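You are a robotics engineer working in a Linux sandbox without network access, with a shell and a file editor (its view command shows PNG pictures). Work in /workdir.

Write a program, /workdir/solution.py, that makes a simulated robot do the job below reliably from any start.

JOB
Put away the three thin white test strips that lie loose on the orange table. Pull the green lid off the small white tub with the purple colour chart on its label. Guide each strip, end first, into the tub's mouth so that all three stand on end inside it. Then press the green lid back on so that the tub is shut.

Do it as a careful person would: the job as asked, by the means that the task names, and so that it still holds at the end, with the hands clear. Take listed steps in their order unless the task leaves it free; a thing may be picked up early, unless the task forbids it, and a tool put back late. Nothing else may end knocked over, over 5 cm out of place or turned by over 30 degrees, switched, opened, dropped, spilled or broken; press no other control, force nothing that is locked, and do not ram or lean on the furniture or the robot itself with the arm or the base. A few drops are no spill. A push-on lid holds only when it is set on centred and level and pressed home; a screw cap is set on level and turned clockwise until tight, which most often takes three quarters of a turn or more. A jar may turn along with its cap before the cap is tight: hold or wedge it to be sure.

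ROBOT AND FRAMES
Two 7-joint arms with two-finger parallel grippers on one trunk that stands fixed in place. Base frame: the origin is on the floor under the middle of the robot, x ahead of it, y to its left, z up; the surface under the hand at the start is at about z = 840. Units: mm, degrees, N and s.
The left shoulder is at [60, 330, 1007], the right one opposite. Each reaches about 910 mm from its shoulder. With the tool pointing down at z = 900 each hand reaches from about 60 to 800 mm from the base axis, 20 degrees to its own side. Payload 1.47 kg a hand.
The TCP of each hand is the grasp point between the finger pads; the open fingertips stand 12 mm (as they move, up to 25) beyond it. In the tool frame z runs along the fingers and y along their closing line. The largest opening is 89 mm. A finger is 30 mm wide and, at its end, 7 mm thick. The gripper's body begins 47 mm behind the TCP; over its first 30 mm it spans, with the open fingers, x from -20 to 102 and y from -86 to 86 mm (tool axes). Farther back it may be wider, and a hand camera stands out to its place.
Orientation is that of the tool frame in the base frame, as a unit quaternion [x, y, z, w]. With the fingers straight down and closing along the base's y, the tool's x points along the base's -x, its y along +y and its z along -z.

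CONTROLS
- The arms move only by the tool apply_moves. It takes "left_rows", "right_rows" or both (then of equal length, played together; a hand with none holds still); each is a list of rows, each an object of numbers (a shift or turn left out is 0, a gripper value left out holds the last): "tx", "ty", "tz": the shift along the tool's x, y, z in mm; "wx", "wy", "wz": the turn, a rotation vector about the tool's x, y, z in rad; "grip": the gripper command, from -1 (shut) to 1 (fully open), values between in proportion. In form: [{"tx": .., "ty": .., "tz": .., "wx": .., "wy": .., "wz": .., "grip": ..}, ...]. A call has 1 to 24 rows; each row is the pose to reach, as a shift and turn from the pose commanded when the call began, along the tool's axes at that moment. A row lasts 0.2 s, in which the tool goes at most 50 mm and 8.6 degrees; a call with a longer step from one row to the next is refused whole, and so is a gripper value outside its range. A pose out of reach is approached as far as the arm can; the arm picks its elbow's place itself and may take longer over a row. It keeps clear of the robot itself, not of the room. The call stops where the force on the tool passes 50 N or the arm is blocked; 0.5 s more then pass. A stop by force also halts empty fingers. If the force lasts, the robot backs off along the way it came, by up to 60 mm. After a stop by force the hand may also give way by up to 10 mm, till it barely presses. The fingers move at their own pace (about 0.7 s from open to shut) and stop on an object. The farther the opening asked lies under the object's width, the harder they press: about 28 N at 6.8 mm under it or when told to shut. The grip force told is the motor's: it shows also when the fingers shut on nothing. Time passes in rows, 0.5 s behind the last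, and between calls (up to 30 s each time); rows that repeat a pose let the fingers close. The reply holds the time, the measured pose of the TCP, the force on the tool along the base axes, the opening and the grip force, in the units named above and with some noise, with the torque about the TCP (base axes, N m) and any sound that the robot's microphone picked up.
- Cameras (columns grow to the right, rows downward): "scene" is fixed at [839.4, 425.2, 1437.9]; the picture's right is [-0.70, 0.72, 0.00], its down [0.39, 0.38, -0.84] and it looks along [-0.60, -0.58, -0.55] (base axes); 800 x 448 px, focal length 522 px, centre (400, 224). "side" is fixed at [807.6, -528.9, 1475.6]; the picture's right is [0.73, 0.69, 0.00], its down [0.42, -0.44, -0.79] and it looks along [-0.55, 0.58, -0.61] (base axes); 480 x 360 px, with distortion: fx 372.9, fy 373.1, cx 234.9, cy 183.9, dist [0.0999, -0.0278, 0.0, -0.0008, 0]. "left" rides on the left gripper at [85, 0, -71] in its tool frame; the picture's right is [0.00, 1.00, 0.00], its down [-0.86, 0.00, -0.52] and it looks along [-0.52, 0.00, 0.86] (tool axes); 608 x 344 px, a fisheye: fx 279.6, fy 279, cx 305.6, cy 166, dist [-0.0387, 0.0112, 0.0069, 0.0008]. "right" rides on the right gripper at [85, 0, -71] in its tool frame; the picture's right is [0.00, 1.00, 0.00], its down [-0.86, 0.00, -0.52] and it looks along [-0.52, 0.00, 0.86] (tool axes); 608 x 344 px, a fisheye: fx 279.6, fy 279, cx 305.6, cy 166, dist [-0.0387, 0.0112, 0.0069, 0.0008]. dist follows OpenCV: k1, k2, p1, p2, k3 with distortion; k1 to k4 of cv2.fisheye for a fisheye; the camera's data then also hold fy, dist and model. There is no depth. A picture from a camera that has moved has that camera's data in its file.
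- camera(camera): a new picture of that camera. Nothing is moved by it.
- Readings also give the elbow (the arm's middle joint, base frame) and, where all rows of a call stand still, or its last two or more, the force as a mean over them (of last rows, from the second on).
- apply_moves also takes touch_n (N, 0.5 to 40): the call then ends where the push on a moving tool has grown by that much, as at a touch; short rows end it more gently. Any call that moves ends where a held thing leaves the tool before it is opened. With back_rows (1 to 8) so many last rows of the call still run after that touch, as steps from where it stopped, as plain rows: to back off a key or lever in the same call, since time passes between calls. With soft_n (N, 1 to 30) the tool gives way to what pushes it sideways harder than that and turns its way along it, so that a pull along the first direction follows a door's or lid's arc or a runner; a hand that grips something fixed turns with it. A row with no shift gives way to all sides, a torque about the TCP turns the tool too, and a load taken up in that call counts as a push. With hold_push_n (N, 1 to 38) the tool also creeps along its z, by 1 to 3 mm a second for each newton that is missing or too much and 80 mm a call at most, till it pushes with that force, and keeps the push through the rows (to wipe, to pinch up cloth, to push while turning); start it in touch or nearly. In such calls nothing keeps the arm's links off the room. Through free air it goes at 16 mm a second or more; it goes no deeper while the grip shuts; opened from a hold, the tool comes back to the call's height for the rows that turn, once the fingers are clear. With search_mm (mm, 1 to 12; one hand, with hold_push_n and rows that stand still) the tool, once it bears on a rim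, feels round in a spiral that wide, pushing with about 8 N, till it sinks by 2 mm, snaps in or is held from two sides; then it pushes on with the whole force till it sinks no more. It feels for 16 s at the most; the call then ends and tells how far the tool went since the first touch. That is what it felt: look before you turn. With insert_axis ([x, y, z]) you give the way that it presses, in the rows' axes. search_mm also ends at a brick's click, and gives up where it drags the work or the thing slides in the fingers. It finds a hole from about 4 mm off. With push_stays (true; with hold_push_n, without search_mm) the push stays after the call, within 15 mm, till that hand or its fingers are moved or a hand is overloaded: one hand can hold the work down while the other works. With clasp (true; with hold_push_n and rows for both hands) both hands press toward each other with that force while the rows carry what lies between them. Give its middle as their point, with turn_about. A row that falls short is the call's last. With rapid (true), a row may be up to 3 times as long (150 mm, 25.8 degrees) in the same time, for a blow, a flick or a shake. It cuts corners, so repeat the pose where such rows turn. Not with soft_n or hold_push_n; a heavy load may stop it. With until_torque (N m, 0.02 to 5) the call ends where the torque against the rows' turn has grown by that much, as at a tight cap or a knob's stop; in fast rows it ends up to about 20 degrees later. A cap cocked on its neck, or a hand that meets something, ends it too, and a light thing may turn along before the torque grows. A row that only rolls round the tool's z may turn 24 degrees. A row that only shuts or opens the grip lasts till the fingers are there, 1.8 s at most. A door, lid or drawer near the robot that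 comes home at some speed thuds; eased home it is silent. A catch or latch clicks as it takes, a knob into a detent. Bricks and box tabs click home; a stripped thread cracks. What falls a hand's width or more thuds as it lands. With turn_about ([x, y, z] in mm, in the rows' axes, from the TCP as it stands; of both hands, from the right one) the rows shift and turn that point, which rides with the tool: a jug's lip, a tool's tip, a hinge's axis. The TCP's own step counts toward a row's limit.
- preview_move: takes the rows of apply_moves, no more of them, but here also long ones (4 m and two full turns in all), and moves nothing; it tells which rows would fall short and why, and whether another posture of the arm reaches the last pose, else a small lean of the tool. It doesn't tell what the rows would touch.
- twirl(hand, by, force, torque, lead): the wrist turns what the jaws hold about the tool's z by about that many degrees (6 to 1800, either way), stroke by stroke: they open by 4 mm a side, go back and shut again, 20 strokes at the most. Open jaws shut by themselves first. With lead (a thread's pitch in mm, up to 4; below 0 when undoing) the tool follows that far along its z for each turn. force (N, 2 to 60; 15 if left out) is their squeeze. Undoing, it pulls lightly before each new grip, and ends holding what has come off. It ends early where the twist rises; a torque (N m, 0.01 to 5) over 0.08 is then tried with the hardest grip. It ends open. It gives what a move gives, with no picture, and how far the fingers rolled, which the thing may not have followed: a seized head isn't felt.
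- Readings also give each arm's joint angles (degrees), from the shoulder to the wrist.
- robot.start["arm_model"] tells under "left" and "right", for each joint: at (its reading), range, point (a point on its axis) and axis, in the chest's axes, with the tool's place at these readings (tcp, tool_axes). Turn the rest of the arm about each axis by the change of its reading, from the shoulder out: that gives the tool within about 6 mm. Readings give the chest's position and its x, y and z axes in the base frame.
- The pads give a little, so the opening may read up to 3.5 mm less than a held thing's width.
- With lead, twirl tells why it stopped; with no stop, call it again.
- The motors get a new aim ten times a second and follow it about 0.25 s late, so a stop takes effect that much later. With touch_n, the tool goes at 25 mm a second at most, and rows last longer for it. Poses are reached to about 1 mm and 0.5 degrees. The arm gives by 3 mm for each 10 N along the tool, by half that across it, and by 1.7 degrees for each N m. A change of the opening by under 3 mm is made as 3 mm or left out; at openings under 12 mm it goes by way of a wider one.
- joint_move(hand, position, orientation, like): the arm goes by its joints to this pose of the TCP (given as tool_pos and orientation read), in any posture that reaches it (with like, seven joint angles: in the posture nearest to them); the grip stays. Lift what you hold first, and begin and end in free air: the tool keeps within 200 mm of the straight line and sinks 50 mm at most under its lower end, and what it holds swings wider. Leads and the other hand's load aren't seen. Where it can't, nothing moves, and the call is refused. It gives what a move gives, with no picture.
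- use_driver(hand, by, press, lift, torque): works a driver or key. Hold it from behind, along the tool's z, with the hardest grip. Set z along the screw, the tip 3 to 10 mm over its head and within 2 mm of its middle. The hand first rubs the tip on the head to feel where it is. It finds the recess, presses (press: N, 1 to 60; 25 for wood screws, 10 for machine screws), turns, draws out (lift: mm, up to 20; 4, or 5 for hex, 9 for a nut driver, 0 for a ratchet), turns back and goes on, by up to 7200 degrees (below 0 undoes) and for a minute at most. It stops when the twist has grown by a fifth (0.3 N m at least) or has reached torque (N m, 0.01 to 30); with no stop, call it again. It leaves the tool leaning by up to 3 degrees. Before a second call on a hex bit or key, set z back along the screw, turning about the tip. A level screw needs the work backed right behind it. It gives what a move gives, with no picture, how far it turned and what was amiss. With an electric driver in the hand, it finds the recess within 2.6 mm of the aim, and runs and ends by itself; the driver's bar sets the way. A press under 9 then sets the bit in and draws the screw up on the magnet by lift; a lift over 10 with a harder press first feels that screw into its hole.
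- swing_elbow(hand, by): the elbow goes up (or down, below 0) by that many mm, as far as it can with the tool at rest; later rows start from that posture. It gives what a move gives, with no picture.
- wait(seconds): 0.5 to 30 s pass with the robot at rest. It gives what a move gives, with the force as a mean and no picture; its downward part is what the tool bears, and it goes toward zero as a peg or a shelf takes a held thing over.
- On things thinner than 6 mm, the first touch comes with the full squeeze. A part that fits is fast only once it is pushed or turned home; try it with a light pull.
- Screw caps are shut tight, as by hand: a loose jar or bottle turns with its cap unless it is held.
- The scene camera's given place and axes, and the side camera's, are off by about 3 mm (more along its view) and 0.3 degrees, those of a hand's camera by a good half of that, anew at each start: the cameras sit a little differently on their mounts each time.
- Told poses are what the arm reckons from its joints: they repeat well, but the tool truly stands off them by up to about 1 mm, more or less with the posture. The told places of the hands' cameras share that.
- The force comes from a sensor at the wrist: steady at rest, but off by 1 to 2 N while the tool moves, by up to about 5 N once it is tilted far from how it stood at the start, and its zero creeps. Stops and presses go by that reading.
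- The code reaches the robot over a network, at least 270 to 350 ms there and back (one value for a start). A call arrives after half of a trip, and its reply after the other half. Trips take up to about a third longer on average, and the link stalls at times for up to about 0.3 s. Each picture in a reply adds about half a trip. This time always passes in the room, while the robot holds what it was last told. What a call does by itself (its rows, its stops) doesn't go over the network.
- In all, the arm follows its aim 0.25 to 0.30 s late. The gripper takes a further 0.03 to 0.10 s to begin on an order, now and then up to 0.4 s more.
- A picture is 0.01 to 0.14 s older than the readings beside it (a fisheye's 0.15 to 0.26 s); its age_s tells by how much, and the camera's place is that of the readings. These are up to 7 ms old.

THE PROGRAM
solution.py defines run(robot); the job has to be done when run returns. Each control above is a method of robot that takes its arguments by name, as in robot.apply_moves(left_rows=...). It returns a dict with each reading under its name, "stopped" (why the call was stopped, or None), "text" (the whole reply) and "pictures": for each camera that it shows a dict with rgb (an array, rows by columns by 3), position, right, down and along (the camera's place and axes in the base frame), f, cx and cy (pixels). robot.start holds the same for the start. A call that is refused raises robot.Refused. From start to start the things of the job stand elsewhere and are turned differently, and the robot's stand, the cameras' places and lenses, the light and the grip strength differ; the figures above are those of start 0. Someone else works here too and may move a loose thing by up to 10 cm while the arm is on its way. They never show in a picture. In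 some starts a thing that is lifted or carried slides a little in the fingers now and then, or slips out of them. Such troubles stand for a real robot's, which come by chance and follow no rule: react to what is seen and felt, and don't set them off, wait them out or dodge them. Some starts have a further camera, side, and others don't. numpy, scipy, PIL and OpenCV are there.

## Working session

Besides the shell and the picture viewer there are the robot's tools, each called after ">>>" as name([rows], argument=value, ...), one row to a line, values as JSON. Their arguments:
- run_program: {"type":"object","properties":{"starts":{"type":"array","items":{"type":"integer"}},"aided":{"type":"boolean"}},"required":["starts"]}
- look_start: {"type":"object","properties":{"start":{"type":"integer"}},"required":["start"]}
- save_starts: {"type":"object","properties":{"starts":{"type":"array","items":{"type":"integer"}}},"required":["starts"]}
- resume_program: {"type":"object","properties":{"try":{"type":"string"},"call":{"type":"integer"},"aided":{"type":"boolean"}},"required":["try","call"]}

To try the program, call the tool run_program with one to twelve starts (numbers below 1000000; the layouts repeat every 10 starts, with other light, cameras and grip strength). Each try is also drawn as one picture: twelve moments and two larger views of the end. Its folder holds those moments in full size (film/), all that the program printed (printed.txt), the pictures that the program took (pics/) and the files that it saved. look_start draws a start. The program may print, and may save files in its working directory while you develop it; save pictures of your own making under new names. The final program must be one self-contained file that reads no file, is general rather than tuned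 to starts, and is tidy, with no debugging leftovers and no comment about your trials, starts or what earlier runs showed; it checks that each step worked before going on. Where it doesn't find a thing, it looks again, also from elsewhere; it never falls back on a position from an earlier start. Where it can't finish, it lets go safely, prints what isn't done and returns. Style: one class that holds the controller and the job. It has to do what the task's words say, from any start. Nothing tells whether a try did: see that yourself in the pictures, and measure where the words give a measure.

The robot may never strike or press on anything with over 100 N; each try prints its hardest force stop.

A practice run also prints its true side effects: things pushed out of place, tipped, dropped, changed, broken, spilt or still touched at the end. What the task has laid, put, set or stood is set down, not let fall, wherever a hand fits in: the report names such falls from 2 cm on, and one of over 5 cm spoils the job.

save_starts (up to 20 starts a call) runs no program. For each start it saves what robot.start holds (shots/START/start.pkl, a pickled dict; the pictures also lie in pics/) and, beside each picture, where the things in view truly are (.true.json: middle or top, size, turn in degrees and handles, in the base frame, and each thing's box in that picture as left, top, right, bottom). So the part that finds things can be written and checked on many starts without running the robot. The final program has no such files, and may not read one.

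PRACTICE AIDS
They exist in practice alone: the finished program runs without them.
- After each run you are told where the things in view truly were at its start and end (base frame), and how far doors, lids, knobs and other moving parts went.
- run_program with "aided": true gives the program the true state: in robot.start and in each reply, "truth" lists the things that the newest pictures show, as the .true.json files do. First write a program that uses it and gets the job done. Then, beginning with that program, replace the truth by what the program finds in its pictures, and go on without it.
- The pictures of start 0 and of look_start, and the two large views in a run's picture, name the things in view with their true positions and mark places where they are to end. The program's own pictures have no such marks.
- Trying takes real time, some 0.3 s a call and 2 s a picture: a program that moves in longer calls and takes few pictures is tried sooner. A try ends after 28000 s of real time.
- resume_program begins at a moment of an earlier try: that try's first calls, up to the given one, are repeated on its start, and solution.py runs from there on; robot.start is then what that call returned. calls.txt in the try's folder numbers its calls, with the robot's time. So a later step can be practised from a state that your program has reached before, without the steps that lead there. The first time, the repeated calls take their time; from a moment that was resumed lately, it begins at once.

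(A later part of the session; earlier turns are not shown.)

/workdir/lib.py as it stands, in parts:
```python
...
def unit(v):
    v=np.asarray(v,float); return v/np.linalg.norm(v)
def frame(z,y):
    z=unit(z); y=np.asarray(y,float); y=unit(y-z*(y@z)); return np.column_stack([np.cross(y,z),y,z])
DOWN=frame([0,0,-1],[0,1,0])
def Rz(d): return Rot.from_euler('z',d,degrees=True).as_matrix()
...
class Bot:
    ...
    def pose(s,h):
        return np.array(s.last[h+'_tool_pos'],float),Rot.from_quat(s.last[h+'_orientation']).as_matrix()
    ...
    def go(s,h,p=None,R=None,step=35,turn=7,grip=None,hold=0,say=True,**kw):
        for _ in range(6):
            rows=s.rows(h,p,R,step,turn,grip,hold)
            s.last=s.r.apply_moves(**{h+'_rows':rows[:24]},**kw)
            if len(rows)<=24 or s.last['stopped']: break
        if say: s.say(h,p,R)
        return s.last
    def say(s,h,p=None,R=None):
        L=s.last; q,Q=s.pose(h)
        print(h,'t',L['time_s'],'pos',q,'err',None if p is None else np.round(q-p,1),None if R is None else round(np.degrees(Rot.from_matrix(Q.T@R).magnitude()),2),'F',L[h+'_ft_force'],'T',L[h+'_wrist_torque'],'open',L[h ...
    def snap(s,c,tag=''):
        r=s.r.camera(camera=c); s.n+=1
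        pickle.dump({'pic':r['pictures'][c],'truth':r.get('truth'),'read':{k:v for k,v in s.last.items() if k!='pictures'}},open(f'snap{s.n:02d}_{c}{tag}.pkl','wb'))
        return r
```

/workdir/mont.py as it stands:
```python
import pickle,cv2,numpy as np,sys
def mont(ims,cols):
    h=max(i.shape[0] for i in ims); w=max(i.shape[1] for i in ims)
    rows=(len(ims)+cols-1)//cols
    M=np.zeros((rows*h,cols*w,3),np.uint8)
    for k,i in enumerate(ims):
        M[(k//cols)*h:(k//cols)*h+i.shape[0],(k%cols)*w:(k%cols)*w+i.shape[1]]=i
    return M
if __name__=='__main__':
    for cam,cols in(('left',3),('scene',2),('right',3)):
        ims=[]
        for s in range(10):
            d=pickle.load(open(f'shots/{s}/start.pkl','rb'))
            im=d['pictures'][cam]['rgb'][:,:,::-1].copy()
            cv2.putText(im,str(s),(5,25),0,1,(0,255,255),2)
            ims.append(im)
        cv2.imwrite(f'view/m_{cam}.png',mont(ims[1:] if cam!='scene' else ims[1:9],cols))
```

View /workdir/view/a.png

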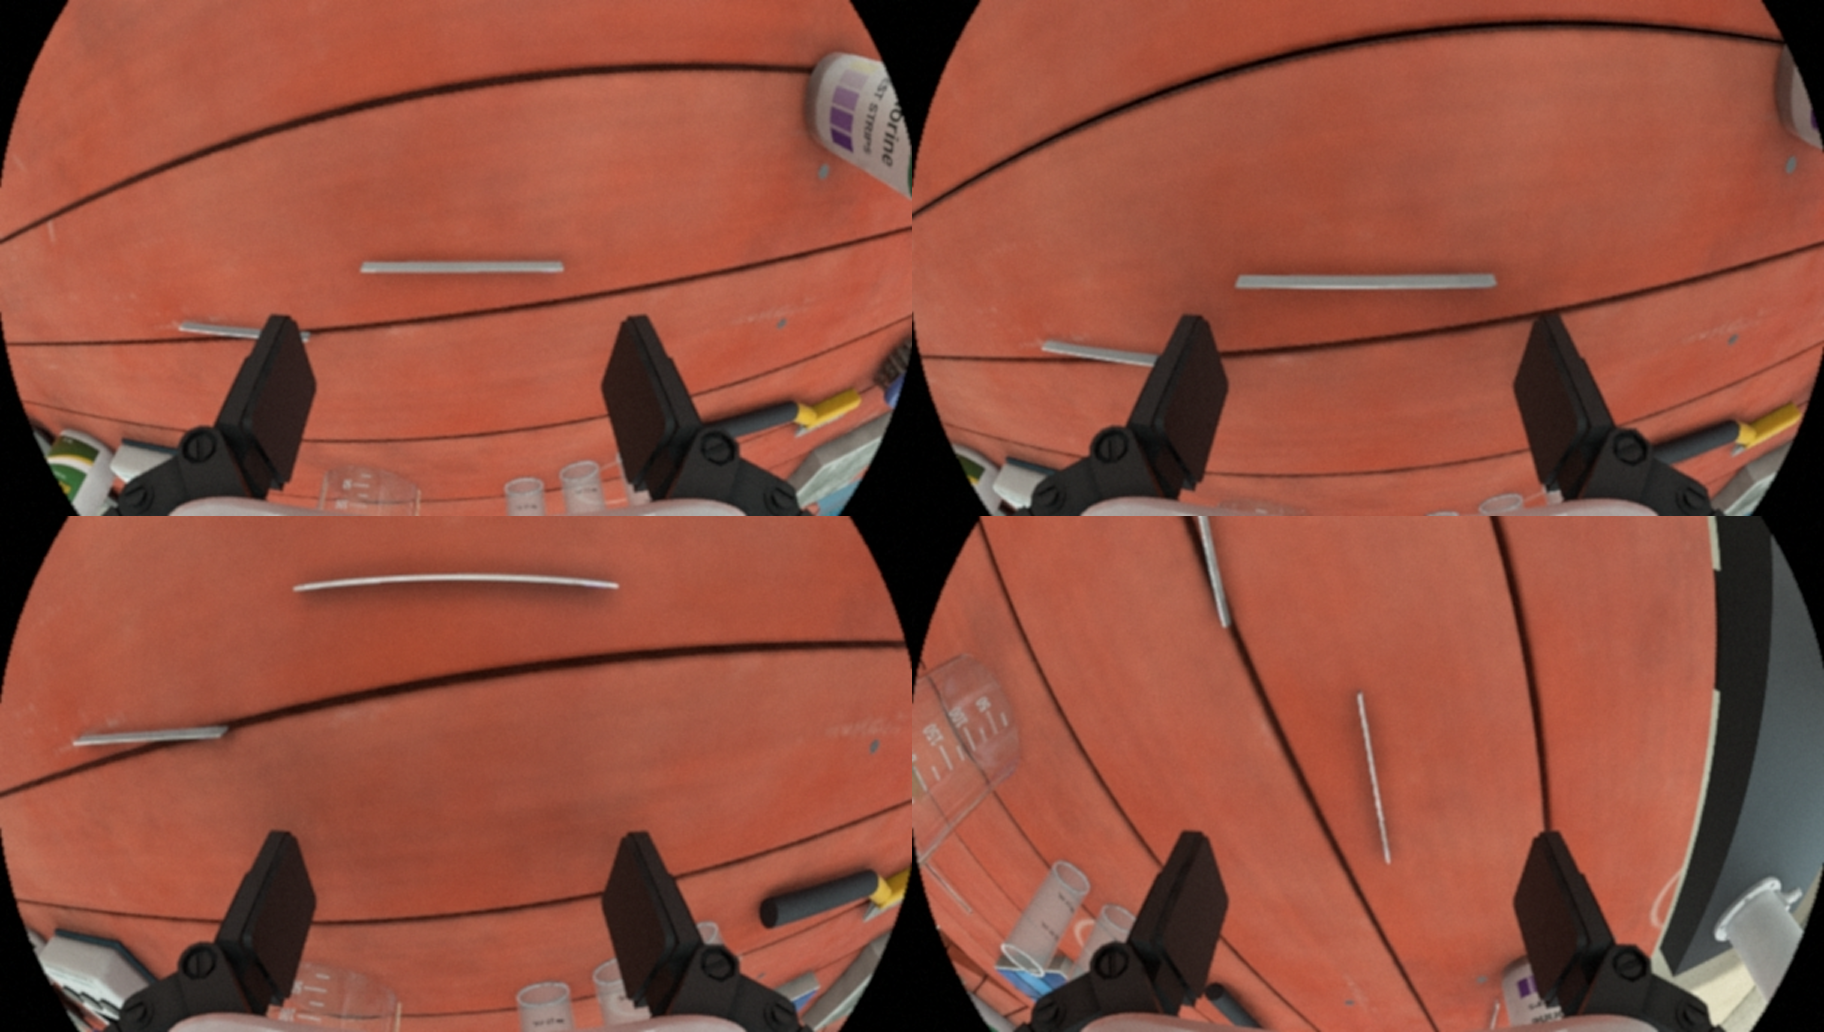

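```bash
cd /workdir; cat >> lib.py <<'E'
def skew(a): return np.array([[0,-a[2],a[1]],[a[2],0,-a[0]],[-a[1],a[0],0]])
class Arm:
    def __init__(s,start,h):
        m=start['arm_model'][h]; c=np.array(start['chest position']); A=np.array(start['chest axes']).T
        s.q0=np.radians(m['at']); s.lim=np.radians(m['range'])
        s.pt=np.array(m['point'])@A.T+c; s.ax=np.array([unit(a) for a in m['axis']])@A.T
        s.p=np.array(start[h+'_tool_pos']); s.R=Rot.from_quat(start[h+'_orientation']).as_matrix()
    def fk(s,q):
        q=np.atleast_2d(q); n=len(q); R=np.tile(np.eye(3),(n,1,1)); t=np.zeros((n,3)); P=[];A=[]
        for j in range(7):
            P.append(R@s.pt[j]+t); A.append(R@s.ax[j])
            K=skew(s.ax[j]); a=(q[:,j]-s.q0[j])[:,None,None]
            R=R@(np.eye(3)+np.sin(a)*K+(1-np.cos(a))*K@K); t=P[-1]-R@s.pt[j]
        return R@s.p+t,R@s.R,np.stack(P,1),np.stack(A,1)
    def ik(s,p,R,q,it=40,w=np.ones(7)):
        q=np.atleast_2d(q).copy()
        for _ in range(it):
            pp,RR,P,A=s.fk(q)
            e=np.c_[(p-pp)/300,Rot.from_matrix(R@RR.transpose(0,2,1)).as_rotvec()]
            J=np.concatenate([np.cross(A,pp[:,None]-P)/300,A],2).transpose(0,2,1)*w
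            dq=(J.transpose(0,2,1)@np.linalg.solve(J@J.transpose(0,2,1)+1e-3*np.eye(6),e[...,None]))[...,0]*w
            q=np.clip(q+dq*np.minimum(1,0.4/(np.abs(dq).max(1,keepdims=True)+1e-9)),s.lim[:,0],s.lim[:,1])
        return q,np.linalg.norm(e,axis=1)*300
    def sols(s,p,R):
        az=np.arctan2(p[1]-s.pt[0][1],p[0]-s.pt[0][0])*s.ax[0][2]
        seeds=np.array([[az,0.2,0,1.9,a,b,c] for a in(-2.2,0,2.2) for b in(-0.5,1) for c in(-2,0,2)])
        q,e=s.ik(p,R,seeds,60,np.array([1,1,0,1,1,1,1.]))
        q=q[e<1]; out=[]
        for k in q:
            if all(np.abs(k-o).max()>0.05 for o in out): out.append(k)
        return out
def project(pic,P):
    d=np.asarray(P,float)-pic['position']; x,y,z=d@pic['right'],d@pic['down'],d@pic['along']
    if pic.get('model')=='fisheye':
        r=np.hypot(x,y)+1e-9; t=np.arctan2(r,z); k=pic['dist']; g=t*(1+k[0]*t**2+k[1]*t**4+k[2]*t**6+k[3]*t**8)/r; u,v=x*g,y*g
    else:
        u,v=x/z,y/z
        if 'dist' in pic:
            k=pic['dist']; r2=u*u+v*v; g=1+k[0]*r2+k[1]*r2**2+k[4]*r2**3
            u,v=u*g+2*k[2]*u*v+k[3]*(r2+2*u*u),v*g+k[2]*(r2+2*v*v)+2*k[3]*u*v
    return np.stack([pic['cx']+pic['f']*u,pic['cy']+pic.get('fy',pic['f'])*v],-1)
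def aim(az,dip):
    a,d=np.radians([az,dip]); return frame([np.cos(a)*np.cos(d),np.sin(a)*np.cos(d),-np.sin(d)],[np.sin(a),-np.cos(a),0])
def jm(b,h,p,R,pick=None):
    arm=Arm(b.r.start,h); S=arm.sols(np.array(p,float),R)
    q=min(S,key=pick or (lambda q:abs(q[4])+0.3*abs(q[6])))
    print('like',np.round(np.degrees(q)))
    b.last=b.r.joint_move(hand=h,position=list(map(float,p)),orientation=list(map(float,Rot.from_matrix(R).as_quat())),like=list(map(float,np.degrees(q))))
    b.say(h,p,R)
E
cat > t.py <<'E'
from lib import *
np.set_printoptions(precision=1,suppress=True,linewidth=150)
d=pickle.load(open('shots/0/start.pkl','rb'))
for h in('left','right'):
    a=Arm(d,h); p,R,P,A=a.fk(np.zeros(7)); print(p,R[0].tolist() and '',np.c_[P[0],A[0]])
a=Arm(d,'right'); q=a.q0
for t in np.linspace(0,1,20):
    q,e=a.ik(a.p*(1-t)+t*np.array([484,-117,900]),Rz(-10*t)@DOWN,q,5)
print(np.degrees(q),e)
print(a.fk(np.radians([-34.3, 103.5, 119.5, 115.0, -90.6, 122.3, -175.1]))[0])
print(aim(0,20))
for az in(20,45,70,90,110):
  for dip in (12,20):
    for q in a.sols(np.array([432,51,885.]),aim(az,dip)): print(az,dip,np.degrees(q),a.fk(q)[2][0,4])
E
python3 t.py
cat > exp2.py <<'E'
def run(robot):
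    b=Bot(robot)
    jm(b,'right',[450,-120,1050],aim(0,90))
    jm(b,'left',[450,90,1080],aim(-90,-15))
    b.snap('left','side_open'); b.snap('scene')
    b.go('right',None,None,grip=-1); b.snap('left','side_shut')
    b.go('right',[450,-120,1050],aim(90,90)); b.snap('left','back_shut')
    for o in (5,14,25,42,48,65,89):
        b.go('right',None,None,grip=o/44.5-1); b.snap('left',f'back_{o}')
    b.go('right',[450,-120,1050],aim(-90,90),grip=-1); b.snap('left','front_shut')
    b.go('right',[450,-10,1120],aim(-90,90),grip=-1); b.snap('left','front_shut')
    b.go('right',[450,-10,1120],aim(0,90),grip=-1); b.snap('left','side_shut')
E
cat lib.py exp2.py > solution.py
```

```text
[[ -41.   330.1 1889.2]]  [[  60.2  329.9 1006.9    0.     0.    -1. ]
 [  60.2  329.9 1006.9    0.     1.     0. ]
 [  60.2  329.9 1299.9   -0.     0.    -1. ]
 [ 112.7  329.9 1299.9    0.     1.    -0. ]
 [  35.1  329.9 1642.3   -0.     0.    -1. ]
 [  35.1  329.9 1642.3    0.     1.    -0. ]
 [ -40.9  329.9 1739.4    0.    -0.    -1. ]]
[[ -41.  -330.2 1889.1]]  [[  60.  -330.1 1006.9    0.     0.     1. ]
 [  60.  -330.1 1006.9    0.     1.     0. ]
 [  60.  -330.1 1299.9    0.     0.     1. ]
 [ 112.6 -330.1 1299.9    0.     1.    -0. ]
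 [  35.1 -330.  1642.4   -0.     0.     1. ]
 [  35.1 -330.  1642.4    0.     1.    -0. ]
 [ -41.  -330.1 1739.4   -0.     0.     1. ]]
[[  68.9    7.4  -43.4  122.     6.3   52.8 -148. ]] [0.]
[[ 484.1 -117.5  898.5]]
[[ 0.3  0.   0.9]
 [ 0.  -1.   0. ]
 [ 0.9  0.  -0.3]]
20 12 [ 66.4  39.5   0.  137.4  46.9 -75.9  -2.3] [189.3 -34.1 861.7]
20 12 [  59.2   11.7    0.   143.  -134.    59.2  161.7] [ 227.5  -49.  1006.7]
20 20 [ 67.2  32.4   0.  139.4  49.7 -64.6  -6.6] [186.9 -29.  898.2]
20 20 [  56.3    8.5    0.   140.7 -130.7   47.1  155.6] [ 247.1  -49.9 1034.3]
45 12 [ 46.3  37.3   0.  146.3   1.2 -81.6   0.1] [ 250.3 -131.   861.7]
45 20 [ 46.3  28.9   0.  149.5   1.3 -68.5  -0. ] [ 249.7 -131.4  897.7]
70 12 [ 25.8  39.3   0.  138.3 -44.6 -76.3   1.7] [ 346.3 -191.4  861.7]
70 12 [  32.8   11.3    0.   143.5  136.2   58.7 -162.4] [ 333.2 -153.9 1007. ]
70 20 [ 25.1  32.    0.  140.5 -47.2 -64.8   5.9] [ 351.2 -193.9  898.1]
70 20 [  35.7    8.2    0.   141.   132.9   46.3 -156.5] [ 332.5 -134.2 1034.7]
90 12 [ 17.6  45.6   0.  119.1 -76.1 -73.9  15.2] [ 452.  -205.6  864.2]
90 12 [  24.5   18.3    0.   133.8  106.3   68.1 -152.7] [ 397.2 -176.4 1002.2]
90 20 [ 17.4  40.    0.  120.  -80.8 -65.4  21.1] [ 459.4 -205.1  902.4]
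90 20 [  27.4   14.4    0.   133.4  102.4   58.8 -146.4] [ 390.1 -159.3 1028.8]
110 12 [ 17.4  56.9   0.   91.1 -98.6 -81.3  32.3] [ 557.4 -174.4  873.2]
110 12 [  20.3   28.     0.   118.5   83.6   79.9 -146. ] [ 470.2 -178.1  997.8]
110 20 [  17.6   52.2    0.    92.2 -103.8  -75.3   37. ] [ 561.5 -170.7  912.1]
110 20 [  22.6   23.8    0.   119.5   79.7   72.6 -141.4] [ 459.9 -164.1 1025. ]
```

>>> run_program(starts=[0], aided=true)

```text
start 0: the program ran to its end; ended at 40 s after 29 calls; force stops 0; side effects: none; picture: runs/003_start0/film.png
truly, at the start (base frame, mm): chlorine strip tub middle [432.0, 51.0, 884.0], turned -18.0 degrees; chlorine test strip middle [464.0, 123.0, 842.0], turned -10.0 degrees; chlorine test strip middle [484.0, -117.0, 842.0], turned 170.0 degrees; chlorine test strip middle [504.0, -227.0, 842.0], turned -10.0 degrees; chlorine strip tub lid middle [432.0, 51.0, 924.0], turned -18.0 degrees; scrubbing brush middle [650.0, 283.0, 882.0], turned -86.0 degrees; grout brush middle [664.0, 98.0, 848.0], turned -90.0 degrees
truly, at the end (base frame, mm): chlorine strip tub middle [432.0, 51.0, 884.0], turned -18.0 degrees; chlorine test strip middle [464.0, 123.0, 842.0], turned -10.0 degrees; chlorine test strip middle [484.0, -117.0, 842.0], turned 170.0 degrees; chlorine test strip middle [504.0, -227.0, 842.0], turned -10.0 degrees; chlorine strip tub lid middle [432.0, 51.0, 924.0], turned -18.0 degrees; grout brush middle [664.0, 98.0, 848.0], turned -90.0 degrees; sample cell middle [650.0, -30.0, 872.0], turned -90.0 degrees; sample cell middle [662.0, -68.0, 872.0], turned -90.0 degrees; scrubbing brush middle [650.0, 283.0, 882.0], turned -86.0 degrees; sample cell middle [674.0,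 -106.0, 872.0], turned -90.0 degrees; lab beaker middle [660.0, -210.0, 887.0], turned -90.0 degrees
truly, parts that move: power key slides from 0 (shut) to 2 (open) mm: -0 at the start, -0 to -0 on the way, -0 at the end; zero key slides from 0 (shut) to 2 (open) mm: -0 at the start, -0 to -0 on the way, -0 at the end; read key slides from 0 (shut) to 2 (open) mm: -0 at the start, -0 to -0 on the way, -0 at the end; meter hood turns from 0 (shut) to 105 (open) degrees: -0 at the start, -0 to -0 on the way, -0 at the end
like [ 28.  -7.   0. 111.   0.  76.  28.]
right t 4.3 pos [ 449.8 -120.2 1049.8] err [-0.2 -0.2 -0.2] 0.2 F [0.1, 0.1, 0.0] T [-0.02, 0.01, 0.0] open 88.8 0.0 stop None q [32.8, -7.1, -4.2, 111.0, -0.6, 76.2, 28.7]
like [  -2.    4.    0.  139.   98.  103. -141.]
left t 7.4 pos [ 450.6   90.2 1079.6] err [ 0.6  0.2 -0.4] 0.14 F [-0.1, -0.4, 0.0] T [0.01, -0.07, -0.01] open 88.8 0.0 stop None q [10.2, 3.9, -12.8, 138.4, 98.0, 104.0, -141.0]
right t 9.9 pos [ 449.8 -120.2 1050.1] err None None F [0.1, 0.1, -0.1] T [-0.01, 0.02, 0.01] open 0.0 23.1 stop None q [32.8, -7.1, -4.2, 111.0, -0.6, 76.2, 28.7]
right t 13.8 pos [ 450.6 -119.7 1050. ] err [0.6 0.3 0. ] 0.16 F [-0.1, 0.1, 0.0] T [-0.01, -0.02, 0.0] open 0.0 22.5 stop None q [36.2, -7.1, -7.3, 111.1, -1.0, 75.9, -60.9]
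right t 15.5 pos [ 450.7 -119.8 1049.9] err None None F [-0.2, 0.0, 0.1] T [-0.01, -0.02, 0.0] open 4.0 0.2 stop None q [36.1, -7.1, -7.3, 111.0, -1.0, 76.0, -60.7]
right t 17.1 pos [ 450.7 -119.8 1049.9] err None None F [-0.2, 0.0, 0.1] T [0.0, -0.03, 0.0] open 13.9 0.0 stop None q [36.1, -7.1, -7.3, 111.0, -1.0, 76.0, -60.7]
right t 18.8 pos [ 450.7 -119.7 1049.9] err None None F [-0.2, 0.0, 0.2] T [0.0, -0.03, 0.0] open 24.8 0.1 stop None q [36.1, -7.1, -7.3, 111.0, -1.0, 76.0, -60.7]
right t 20.4 pos [ 450.7 -119.7 1049.9] err None None F [-0.1, 0.0, 0.2] T [0.0, -0.02, 0.0] open 41.9 0.1 stop None q [36.1, -7.1, -7.3, 111.0, -1.0, 76.0, -60.7]
right t 22.1 pos [ 450.7 -119.8 1049.9] err None None F [-0.1, 0.0, 0.1] T [0.0, -0.01, 0.0] open 47.9 0.2 stop None q [36.1, -7.1, -7.3, 111.0, -1.0, 76.0, -60.7]
right t 23.9 pos [ 450.7 -119.8 1049.9] err None None F [-0.2, -0.1, 0.2] T [0.01, -0.02, 0.0] open 64.7 0.0 stop None q [36.1, -7.1, -7.3, 111.0, -1.0, 76.0, -60.7]
right t 25.8 pos [ 450.7 -119.7 1049.9] err None None F [-0.2, 0.1, 0.2] T [-0.02, -0.02, 0.0] open 88.8 0.0 stop None q [36.1, -7.1, -7.3, 111.0, -1.0, 76.0, -60.7]
right t 33.0 pos [ 449.5 -120.3 1049.6] err [-0.5 -0.3 -0.4] 0.16 F [-0.1, 0.0, 0.3] T [0.01, -0.01, 0.0] open 0.0 20.4 stop None q [24.2, -7.2, 3.8, 111.2, 0.5, 76.1, 117.8]
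right t 35.1 pos [ 449.9   -9.8 1120. ] err [-0.1  0.2  0. ] 0.14 F [0.3, -0.2, 0.3] T [0.02, 0.03, 0.01] open 0.0 19.6 stop None q [29.8, 6.7, 10.5, 83.8, -1.3, 89.7, 130.2]
right t 39.0 pos [ 449.6   -9.7 1119.9] err [-0.4  0.3 -0.1] 0.51 F [-0.2, 0.0, 0.1] T [-0.01, -0.03, 0.0] open 0.0 19.6 stop None q [25.9, 6.2, 14.7, 84.7, -1.7, 88.9, 40.6]
```

```bash
cd /workdir; cat > t.py <<'E'
from lib import *
from mont import mont
import glob
def rect(f,axis,lo,hi,z0,z1,sc,grid,off=0):
    d=pickle.load(open(glob.glob(f'runs/003_start0/snap{f:02d}*')[0],'rb')); pic=d['pic']; L=d['read']
    p=np.array(L['right_tool_pos']); R=Rot.from_quat(L['right_orientation']).as_matrix()
    u,z=np.meshgrid(np.arange(lo,hi,1/sc),np.arange(z0,z1,1/sc))
    uv=project(pic,p+u[...,None]*R[:,axis]+z[...,None]*R[:,2]+off*R[:,1-axis]).astype(np.float32)
    im=cv2.remap(pic['rgb'][:,:,::-1].copy(),uv[...,0],uv[...,1],cv2.INTER_CUBIC)
    im=(255*(im/255.)**0.6).astype(np.uint8); o=im.copy()
    for g in range(-400,400,grid):
        cv2.line(o,(int((g-lo)*sc),0),(int((g-lo)*sc),9999),(0,255,255),1); cv2.line(o,(0,int((g-z0)*sc)),(9999,int((g-z0)*sc)),(0,255,255),1)
    im=cv2.addWeighted(im,.7,o,.3,0)
    for g in range(-400,400,grid):
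        cv2.putText(im,str(g),(int((g-lo)*sc),12),0,.4,(0,0,255)); cv2.putText(im,str(g),(0,int((g-z0)*sc)),0,.4,(0,0,255))
    return im
cv2.imwrite('view/a.png',mont([rect(3,0,-100,130,-230,40,2.6,20),rect(4,1,-115,115,-230,40,2.6,20),rect(11,1,-115,115,-230,40,2.6,20),rect(14,0,-50,50,-70,40,6,10),rect(13,1,-50,50,-70,40,6,10,-15),rect(12,1,-115,115,-230,40,2.6,20)],3))
E
python3 t.py
```

```text
(no output)
```

View /workdir/view/a.png

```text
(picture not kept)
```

```bash
cd /workdir; cat > exp3.py <<'E'
def tr(b,c='scene'):
    r=b.snap(c)
    for o in r['truth']:
        if 'chlorine' in o['name']: print('   ',o['name'][9:],o['centre'],o['size'],o['yaw'],o['tilt'],o['foot_top_z'])
    return r['truth']
def G(o): return o/44.5-1
def run(robot):
    b=Bot(robot)
    c=np.array([484,-117,840.]); d=Rz(80)[:,0]
    R=aim(80,90); p=c+d*(37.5+15-12)
    jm(b,'left',[330,40,1000],aim(-40,10),lambda q:abs(q[6]))
    jm(b,'right',p+[0,0,110],R)
    b.go('right',p+[0,0,60],R,grip=G(30),hold=2); b.snap('right')
    b.go('right',p+[0,0,34],R,grip=G(14),hold=2); b.snap('right')
    r=b.go('right',p+[0,0,21],R,step=0.6,touch_n=2.5); print(r['stopped'])
    b.last=robot.wait(seconds=0.5); b.say('right')
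    z=b.pose('right')[0][2]
    b.go('right',[p[0],p[1],z+0.7],R,hold=2)
    b.go('right',None,None,grip=-1); tr(b,'right')
    b.go('right',p+[0,0,60],R,step=10); tr(b,'right'); tr(b,'left')
    b.go('right',[470,-70,980],aim(50,20)); tr(b,'right'); tr(b,'left')
    b.last=robot.wait(seconds=20); tr(b,'left')
    b.go('right',[470,-90,925],aim(80,45)); tr(b,'left')
    r=b.go('right',None,None,grip=G(5)); print(r['text']); tr(b,'left')
    b.go('right',[470,-70,920],aim(80,90),grip=1); tr(b,'right')
E
cat lib.py exp3.py > solution.py
```

```text
(no output)
```

>>> run_program(starts=[0], aided=true)

```text
start 0: the program crashed; ended at 0 s after 1 calls; force stops 0; side effects: none; picture: runs/004_start0/film.png
truly, at the start (base frame, mm): chlorine strip tub middle [432.0, 51.0, 884.0], turned -18.0 degrees; chlorine test strip middle [464.0, 123.0, 842.0], turned -10.0 degrees; chlorine test strip middle [484.0, -117.0, 842.0], turned 170.0 degrees; chlorine test strip middle [504.0, -227.0, 842.0], turned -10.0 degrees; chlorine strip tub lid middle [432.0, 51.0, 924.0], turned -18.0 degrees; scrubbing brush middle [650.0, 283.0, 882.0], turned -86.0 degrees; grout brush middle [664.0, 98.0, 848.0], turned -90.0 degrees
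truly, at the end (base frame, mm): chlorine strip tub middle [432.0, 51.0, 884.0], turned -18.0 degrees; chlorine test strip middle [464.0, 123.0, 842.0], turned -10.0 degrees; chlorine test strip middle [484.0, -117.0, 842.0], turned 170.0 degrees; chlorine test strip middle [504.0, -227.0, 842.0], turned -10.0 degrees; chlorine strip tub lid middle [432.0, 51.0, 924.0], turned -18.0 degrees; scrubbing brush middle [650.0, 283.0, 882.0], turned -86.0 degrees; grout brush middle [664.0, 98.0, 848.0], turned -90.0 degrees
like [ 61.  -3.   0. 178.  21. -75.  -2.]
Traceback (most recent call last):
  File "solution.py", line 101, in run
    jm(b,'left',[330,40,1000],aim(-40,10),lambda q:abs(q[6]))
    ~~^^^^^^^^^^^^^^^^^^^^^^^^^^^^^^^^^^^^^^^^^^^^^^^^^^^^^^^
  File "solution.py", line 89, in jm
    b.last=b.r.joint_move(hand=h,position=list(map(float,p)),orientation=list(map(float,Rot.from_matrix(R).as_quat())),like=list(map(float,np.degrees(q))))
           ~~~~~~~~~~~~~~^^^^^^^^^^^^^^^^^^^^^^^^^^^^^^^^^^^^^^^^^^^^^^^^^^^^^^^^^^^^^^^^^^^^^^^^^^^^^^^^^^^^^^^^^^^^^^^^^^^^^^^^^^^^^^^^^^^^^^^^^^^^^^^^^^
Refused: it found no way there; nothing moved
```

```bash
cd /workdir; sed -i "s/jm(b,'left',\[330,40,1000\],aim(-40,10),lambda q:abs(q\[6\]))/jm(b,'left',[350,20,1000],aim(-40,15),lambda q:-abs(q[4]))/" exp3.py; python3 - <<'E'
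from lib import *
np.set_printoptions(precision=1,suppress=True,linewidth=150)
d=pickle.load(open('shots/0/start.pkl','rb')); a=Arm(d,'left')
for p,az in(([350,20,1000],-40),([340,-30,1000],-20)):
  for q in a.sols(np.array(p,float),aim(az,15)): print(az,np.degrees(q))
E
sed -i "s/\[350,20,1000\],aim(-40,15)/[340,-30,1000],aim(-20,15)/" exp3.py; cat lib.py exp3.py > solution.py
```

```text
-40 [ 59.7  -7.3   0.  173.2  21.8 -61.8  -5.4]
-40 [  48.3  -32.9    0.   160.4 -159.4   23.7  163.2]
-20 [ 84.4  10.    0.  148.7  71.4 -66.9 -20.9]
-20 [  69.5  -19.8    0.   154.2 -108.9   51.1  135.5]
```

>>> run_program(starts=[0], aided=true)

```text
start 0: the program ran to its end; ended at 56 s after 25 calls; force stops 0; side effects: none; picture: runs/005_start0/film.png
truly, at the start (base frame, mm): chlorine strip tub middle [432.0, 51.0, 884.0], turned -18.0 degrees; chlorine test strip middle [464.0, 123.0, 842.0], turned -10.0 degrees; chlorine test strip middle [484.0, -117.0, 842.0], turned 170.0 degrees; chlorine test strip middle [504.0, -227.0, 842.0], turned -10.0 degrees; chlorine strip tub lid middle [432.0, 51.0, 924.0], turned -18.0 degrees; scrubbing brush middle [650.0, 283.0, 882.0], turned -86.0 degrees; grout brush middle [664.0, 98.0, 848.0], turned -90.0 degrees
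truly, at the end (base frame, mm): chlorine strip tub middle [432.0, 51.0, 884.0], turned -18.0 degrees; chlorine test strip middle [464.0, 123.0, 842.0], turned -10.0 degrees; chlorine test strip middle [470.0, -85.0, 842.0], turned 115.0 degrees; chlorine test strip middle [504.0, -227.0, 842.0], turned -10.0 degrees; chlorine strip tub lid middle [432.0, 51.0, 924.0], turned -18.0 degrees; sample cell middle [650.0, -30.0, 872.0], turned -90.0 degrees; sample cell middle [662.0, -68.0, 872.0], turned -90.0 degrees; sample cell middle [674.0, -106.0, 872.0], turned -90.0 degrees; lab beaker middle [660.0, -210.0, 887.0], turned -90.0 degrees; grout brush middle [664.0, 98.0, 848.0], turned -90.0 degrees; power key middle [660.0, -382.0, 878.0], slid to -0.0 (shut 0.0, open 2.0); zero key middle [660.0, -410.0, 878.0], slid to -0.0 (shut 0.0, open 2.0); scrubbing brush middle [650.0, 283.0, 882.0], turned -86.0 degrees; tile sample middle [850.0, 50.0, 849.0], turned -88.0 degrees; read key middle [660.0, -438.0, 878.0], slid to -0.0 (shut 0.0, open 2.0); turbidity meter middle [710.0, -410.0, 858.0], turned -90.0 degrees
truly, parts that move: power key slides from 0 (shut) to 2 (open) mm: -0 at the start, -0 to -0 on the way, -0 at the end; zero key slides from 0 (shut) to 2 (open) mm: -0 at the start, -0 to -0 on the way, -0 at the end; read key slides from 0 (shut) to 2 (open) mm: -0 at the start, -0 to -0 on the way, -0 at the end
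 F [-0.1, 0.2, 0.7] T [-0.1, 0.0, -0.05] open 0.3 23.0 stop None q [30.5, -4.5, -12.5, 138.9, 65.9, 42.3, -112.0]
    strip tub [432.0, 51.0, 884.0] [42.0, 42.0, 88.0] -18.0 0 [840.0, 928.0]
    test strip [464.0, 123.0, 842.0] [5.0, 13.0, 74.0] -10.0 90 [840.0, 845.0]
    test strip [468.0, -101.0, 879.0] [5.0, 13.0, 74.0] 79.0 135 [850.0, 908.0]
    test strip [504.0, -227.0, 842.0] [5.0, 13.0, 74.0] -10.0 90 [840.0, 845.0]
    strip tub lid [432.0, 51.0, 924.0] [48.0, 47.0, 13.0] -18.0 0 [918.0, 931.0]
right t 52.8 pos [469.5 -89.8 924.4] err None None F [-0.2, 0.1, 0.6] T [-0.09, -0.01, -0.06] open 0.3 12.0 stop None q [30.5, -4.6, -12.5, 138.9, 66.1, 42.2, -112.0]
time_s: 52.8
left_tool_pos: [340.2, -29.8, 999.9]
left_orientation: [0.782, -0.138, 0.598, 0.104]
left_ft_force: [0.1, 0.0, 0.3]
left_mean force: [0.1, 0.07, 0.31]
left_wrist_torque: [0.01, 0.02, -0.01]
left_opening: 88.8
left_finger_force: 0.1
left_joint angles: [68.6, -19.8, 0.8, 154.1, -108.6, 50.6, 135.3]
left_elbow: [41.0, 376.0, 1299.9]
right_tool_pos: [469.5, -89.8, 924.4]
right_orientation: [0.709, 0.591, 0.295, -0.247]
right_ft_force: [-0.2, 0.1, 0.6]
right_mean force: [-0.17, 0.14, 0.66]
right_wrist_torque: [-0.09, -0.01, -0.06]
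right_opening: 0.3
right_finger_force: 12.0
right_joint angles: [30.5, -4.6, -12.5, 138.9, 66.1, 42.2, -112.0]
right_elbow: [90.1, -326.0, 1303.0]
right joints allow a turn about the tool's z of: [280.0, -60.0]
chest position: [0.1, -0.1, 1006.9]
chest axes: [[1.0, 0.0, 0.0], [0.0, 1.0, 0.0], [0.0, 0.0, 1.0]]
    strip tub [432.0, 51.0, 884.0] [42.0, 42.0, 88.0] -18.0 0 [840.0, 928.0]
    test strip [464.0, 123.0, 842.0] [5.0, 13.0, 74.0] -10.0 90 [840.0, 845.0]
    test strip [468.0, -101.0, 879.0] [5.0, 13.0, 74.0] 80.0 135 [850.0, 908.0]
    test strip [504.0, -227.0, 842.0] [5.0, 13.0, 74.0] -10.0 90 [840.0, 845.0]
    strip tub lid [432.0, 51.0, 924.0] [48.0, 47.0, 13.0] -18.0 0 [918.0, 931.0]
right t 55.6 pos [470.  -69.  919.9] err [ 0.   1.  -0.1] 0.36 F [-0.1, 0.1, 0.1] T [-0.01, -0.02, 0.0] open 88.8 0.0 stop None q [34.6, 5.9, -2.2, 117.9, 0.1, 56.2, -47.9]
    strip tub [432.0, 51.0, 884.0] [42.0, 42.0, 88.0] -18.0 0 [840.0, 928.0]
    test strip [464.0, 123.0, 842.0] [5.0, 13.0, 74.0] -10.0 90 [840.0, 845.0]
    test strip [470.0, -85.0, 842.0] [5.0, 13.0, 74.0] 115.0 90 [840.0, 845.0]
    test strip [504.0, -227.0, 842.0] [5.0, 13.0, 74.0] -10.0 90 [840.0, 845.0]
    strip tub lid [432.0, 51.0, 924.0] [48.0, 47.0, 13.0] -18.0 0 [918.0, 931.0]
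```

```bash
cd /workdir; grep -v -e 'tub' -e '464.0, 123' -e '504.0, -227' -e '^left_' -e '^right_' -e chest runs/005_start0/printed.txt | cut -c1-220; cat > vw.py <<'E'
import sys,glob,cv2
from mont import mont
run=glob.glob(f'runs/{int(sys.argv[1]):03d}_*')[0]
fs=sorted(f for f in glob.glob(run+'/pics/*.png') if '/000_' not in f)
sel=eval(sys.argv[2]) if len(sys.argv)>2 else range(len(fs))
sc=float(sys.argv[3]) if len(sys.argv)>3 else 1
cols=int(sys.argv[4]) if len(sys.argv)>4 else 3
ims=[]
for i in sel:
    if i>=len(fs): break
    im=cv2.imread(fs[i]); 
    im=cv2.resize(im,(int(608*sc),int(344*sc)),interpolation=cv2.INTER_CUBIC if sc>=1 else cv2.INTER_AREA)
    cv2.putText(im,f'{i%len(fs)} '+fs[i].split('/')[-1][:-4],(3,15),0,.5,(0,255,255),1); ims.append(im)
cv2.imwrite('view/a.png',mont(ims,cols)); print(len(fs))
E
python3 vw.py 5 '[0,1,2,3,4,5,6,9,10]'
```

```text
like [  70.  -20.    0.  154. -109.   51.  136.]
left t 6.3 pos [339.9 -29.6 999.5] err [-0.1  0.4 -0.5] 0.28 F [-0.1, 0.1, 0.1] T [0.01, -0.02, -0.01] open 88.8 0.1 stop None q [68.6, -19.9, 0.8, 154.2, -108.6, 50.6, 135.3]
like [ 30.   7.   0. 112.   0.  62. -50.]
right t 9.1 pos [491.4 -77.1 949.8] err [ 0.4  0.  -0.2] 0.28 F [0.1, 0.0, 0.1] T [-0.01, 0.0, 0.01] open 88.8 0.1 stop None q [30.2, 6.8, 0.1, 111.7, 0.2, 61.7, -49.6]
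right t 10.7 pos [490.8 -77.1 900.4] err [-0.2  0.   0.4] 0.54 F [0.0, 0.1, 0.0] T [-0.02, 0.0, 0.0] open 30.0 0.0 stop None q [30.2, 9.5, 0.3, 116.8, -0.3, 53.3, -49.7]
right t 12.6 pos [490.8 -77.4 873.8] err [-0.2 -0.3 -0.2] 0.29 F [-0.1, 0.1, 0.0] T [-0.02, -0.01, 0.0] open 13.9 0.1 stop None q [29.9, 12.1, 0.4, 118.0, 0.1, 50.1, -49.6]
right t 17.3 pos [491.7 -77.2 865. ] err [ 0.7 -0.1  4. ] 0.29 F [-0.3, 0.1, 0.5] T [0.0, -0.02, 0.01] open 13.9 0.1 stop stopped in row 17 (right hand): the force on the tool changed by as much as was asked; the command
stopped in row 17 (right hand): the force on the tool changed by as much as was asked; the commanded pose now lies on the row's line, as far along as the tool got
right t 18.6 pos [491.7 -77.2 865. ] err None None F [-0.1, -0.1, 0.4] T [0.01, -0.01, 0.0] open 13.9 0.0 stop None q [29.9, 13.0, 0.5, 118.4, 0.1, 48.8, -49.6]
right t 20.0 pos [490.1 -77.1 865.9] err [-0.9  0.   0.2] 0.29 F [-0.1, 0.2, 0.0] T [-0.03, -0.02, 0.01] open 13.9 0.0 stop None q [30.1, 12.6, 0.4, 118.8, -0.6, 48.7, -48.9]
right t 21.2 pos [490.1 -77.1 865.8] err None None F [0.0, 0.1, 0.0] T [-0.01, 0.0, 0.01] open 0.3 23.3 stop None q [30.2, 12.7, 0.4, 118.7, -0.6, 48.7, -48.9]
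    test strip [483.0, -117.0, 843.0] [5.0, 13.0, 74.0] -18.0 90 [840.0, 845.0]
right t 23.3 pos [490.9 -76.9 900.3] err [-0.1  0.2  0.3] 0.41 F [0.0, -0.1, 0.1] T [0.01, -0.01, 0.0] open 0.3 23.0 stop None q [29.7, 9.8, 0.7, 116.3, 0.0, 53.9, -50.1]
    test strip [485.0, -117.0, 877.0] [5.0, 13.0, 74.0] 76.0 90 [874.0, 879.0]
    test strip [485.0, -117.0, 876.0] [5.0, 13.0, 74.0] 91.0 90 [874.0, 879.0]
right t 27.2 pos [470.1 -70.3 980.2] err [ 0.1 -0.3  0.2] 0.46 F [-0.7, 0.3, 0.9] T [-0.11, 0.07, -0.15] open 0.3 22.9 stop None q [33.5, -15.6, -5.9, 148.8, 134.7, 28.8, -148.4]
    test strip [476.0, -64.0, 934.0] [5.0, 13.0, 74.0] 50.0 158 [898.0, 970.0]
    test strip [476.0, -64.0, 934.0] [5.0, 13.0, 74.0] 50.0 158 [898.0, 970.0]
    test strip [476.0, -64.0, 934.0] [5.0, 13.0, 74.0] 50.0 158 [898.0, 970.0]
right t 51.3 pos [469.8 -90.1 924.5] err [-0.2 -0.1 -0.5] 0.43 F [-0.1, 0.2, 0.7] T [-0.1, 0.0, -0.05] open 0.3 23.0 stop None q [30.5, -4.5, -12.5, 138.9, 65.9, 42.3, -112.0]
    test strip [468.0, -101.0, 879.0] [5.0, 13.0, 74.0] 79.0 135 [850.0, 908.0]
right t 52.8 pos [469.5 -89.8 924.4] err None None F [-0.2, 0.1, 0.6] T [-0.09, -0.01, -0.06] open 0.3 12.0 stop None q [30.5, -4.6, -12.5, 138.9, 66.1, 42.2, -112.0]
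time_s: 52.8
right joints allow a turn about the tool's z of: [280.0, -60.0]
    test strip [468.0, -101.0, 879.0] [5.0, 13.0, 74.0] 80.0 135 [850.0, 908.0]
right t 55.6 pos [470.  -69.  919.9] err [ 0.   1.  -0.1] 0.36 F [-0.1, 0.1, 0.1] T [-0.01, -0.02, 0.0] open 88.8 0.0 stop None q [34.6, 5.9, -2.2, 117.9, 0.1, 56.2, -47.9]
    test strip [470.0, -85.0, 842.0] [5.0, 13.0, 74.0] 115.0 90 [840.0, 845.0]
11
```

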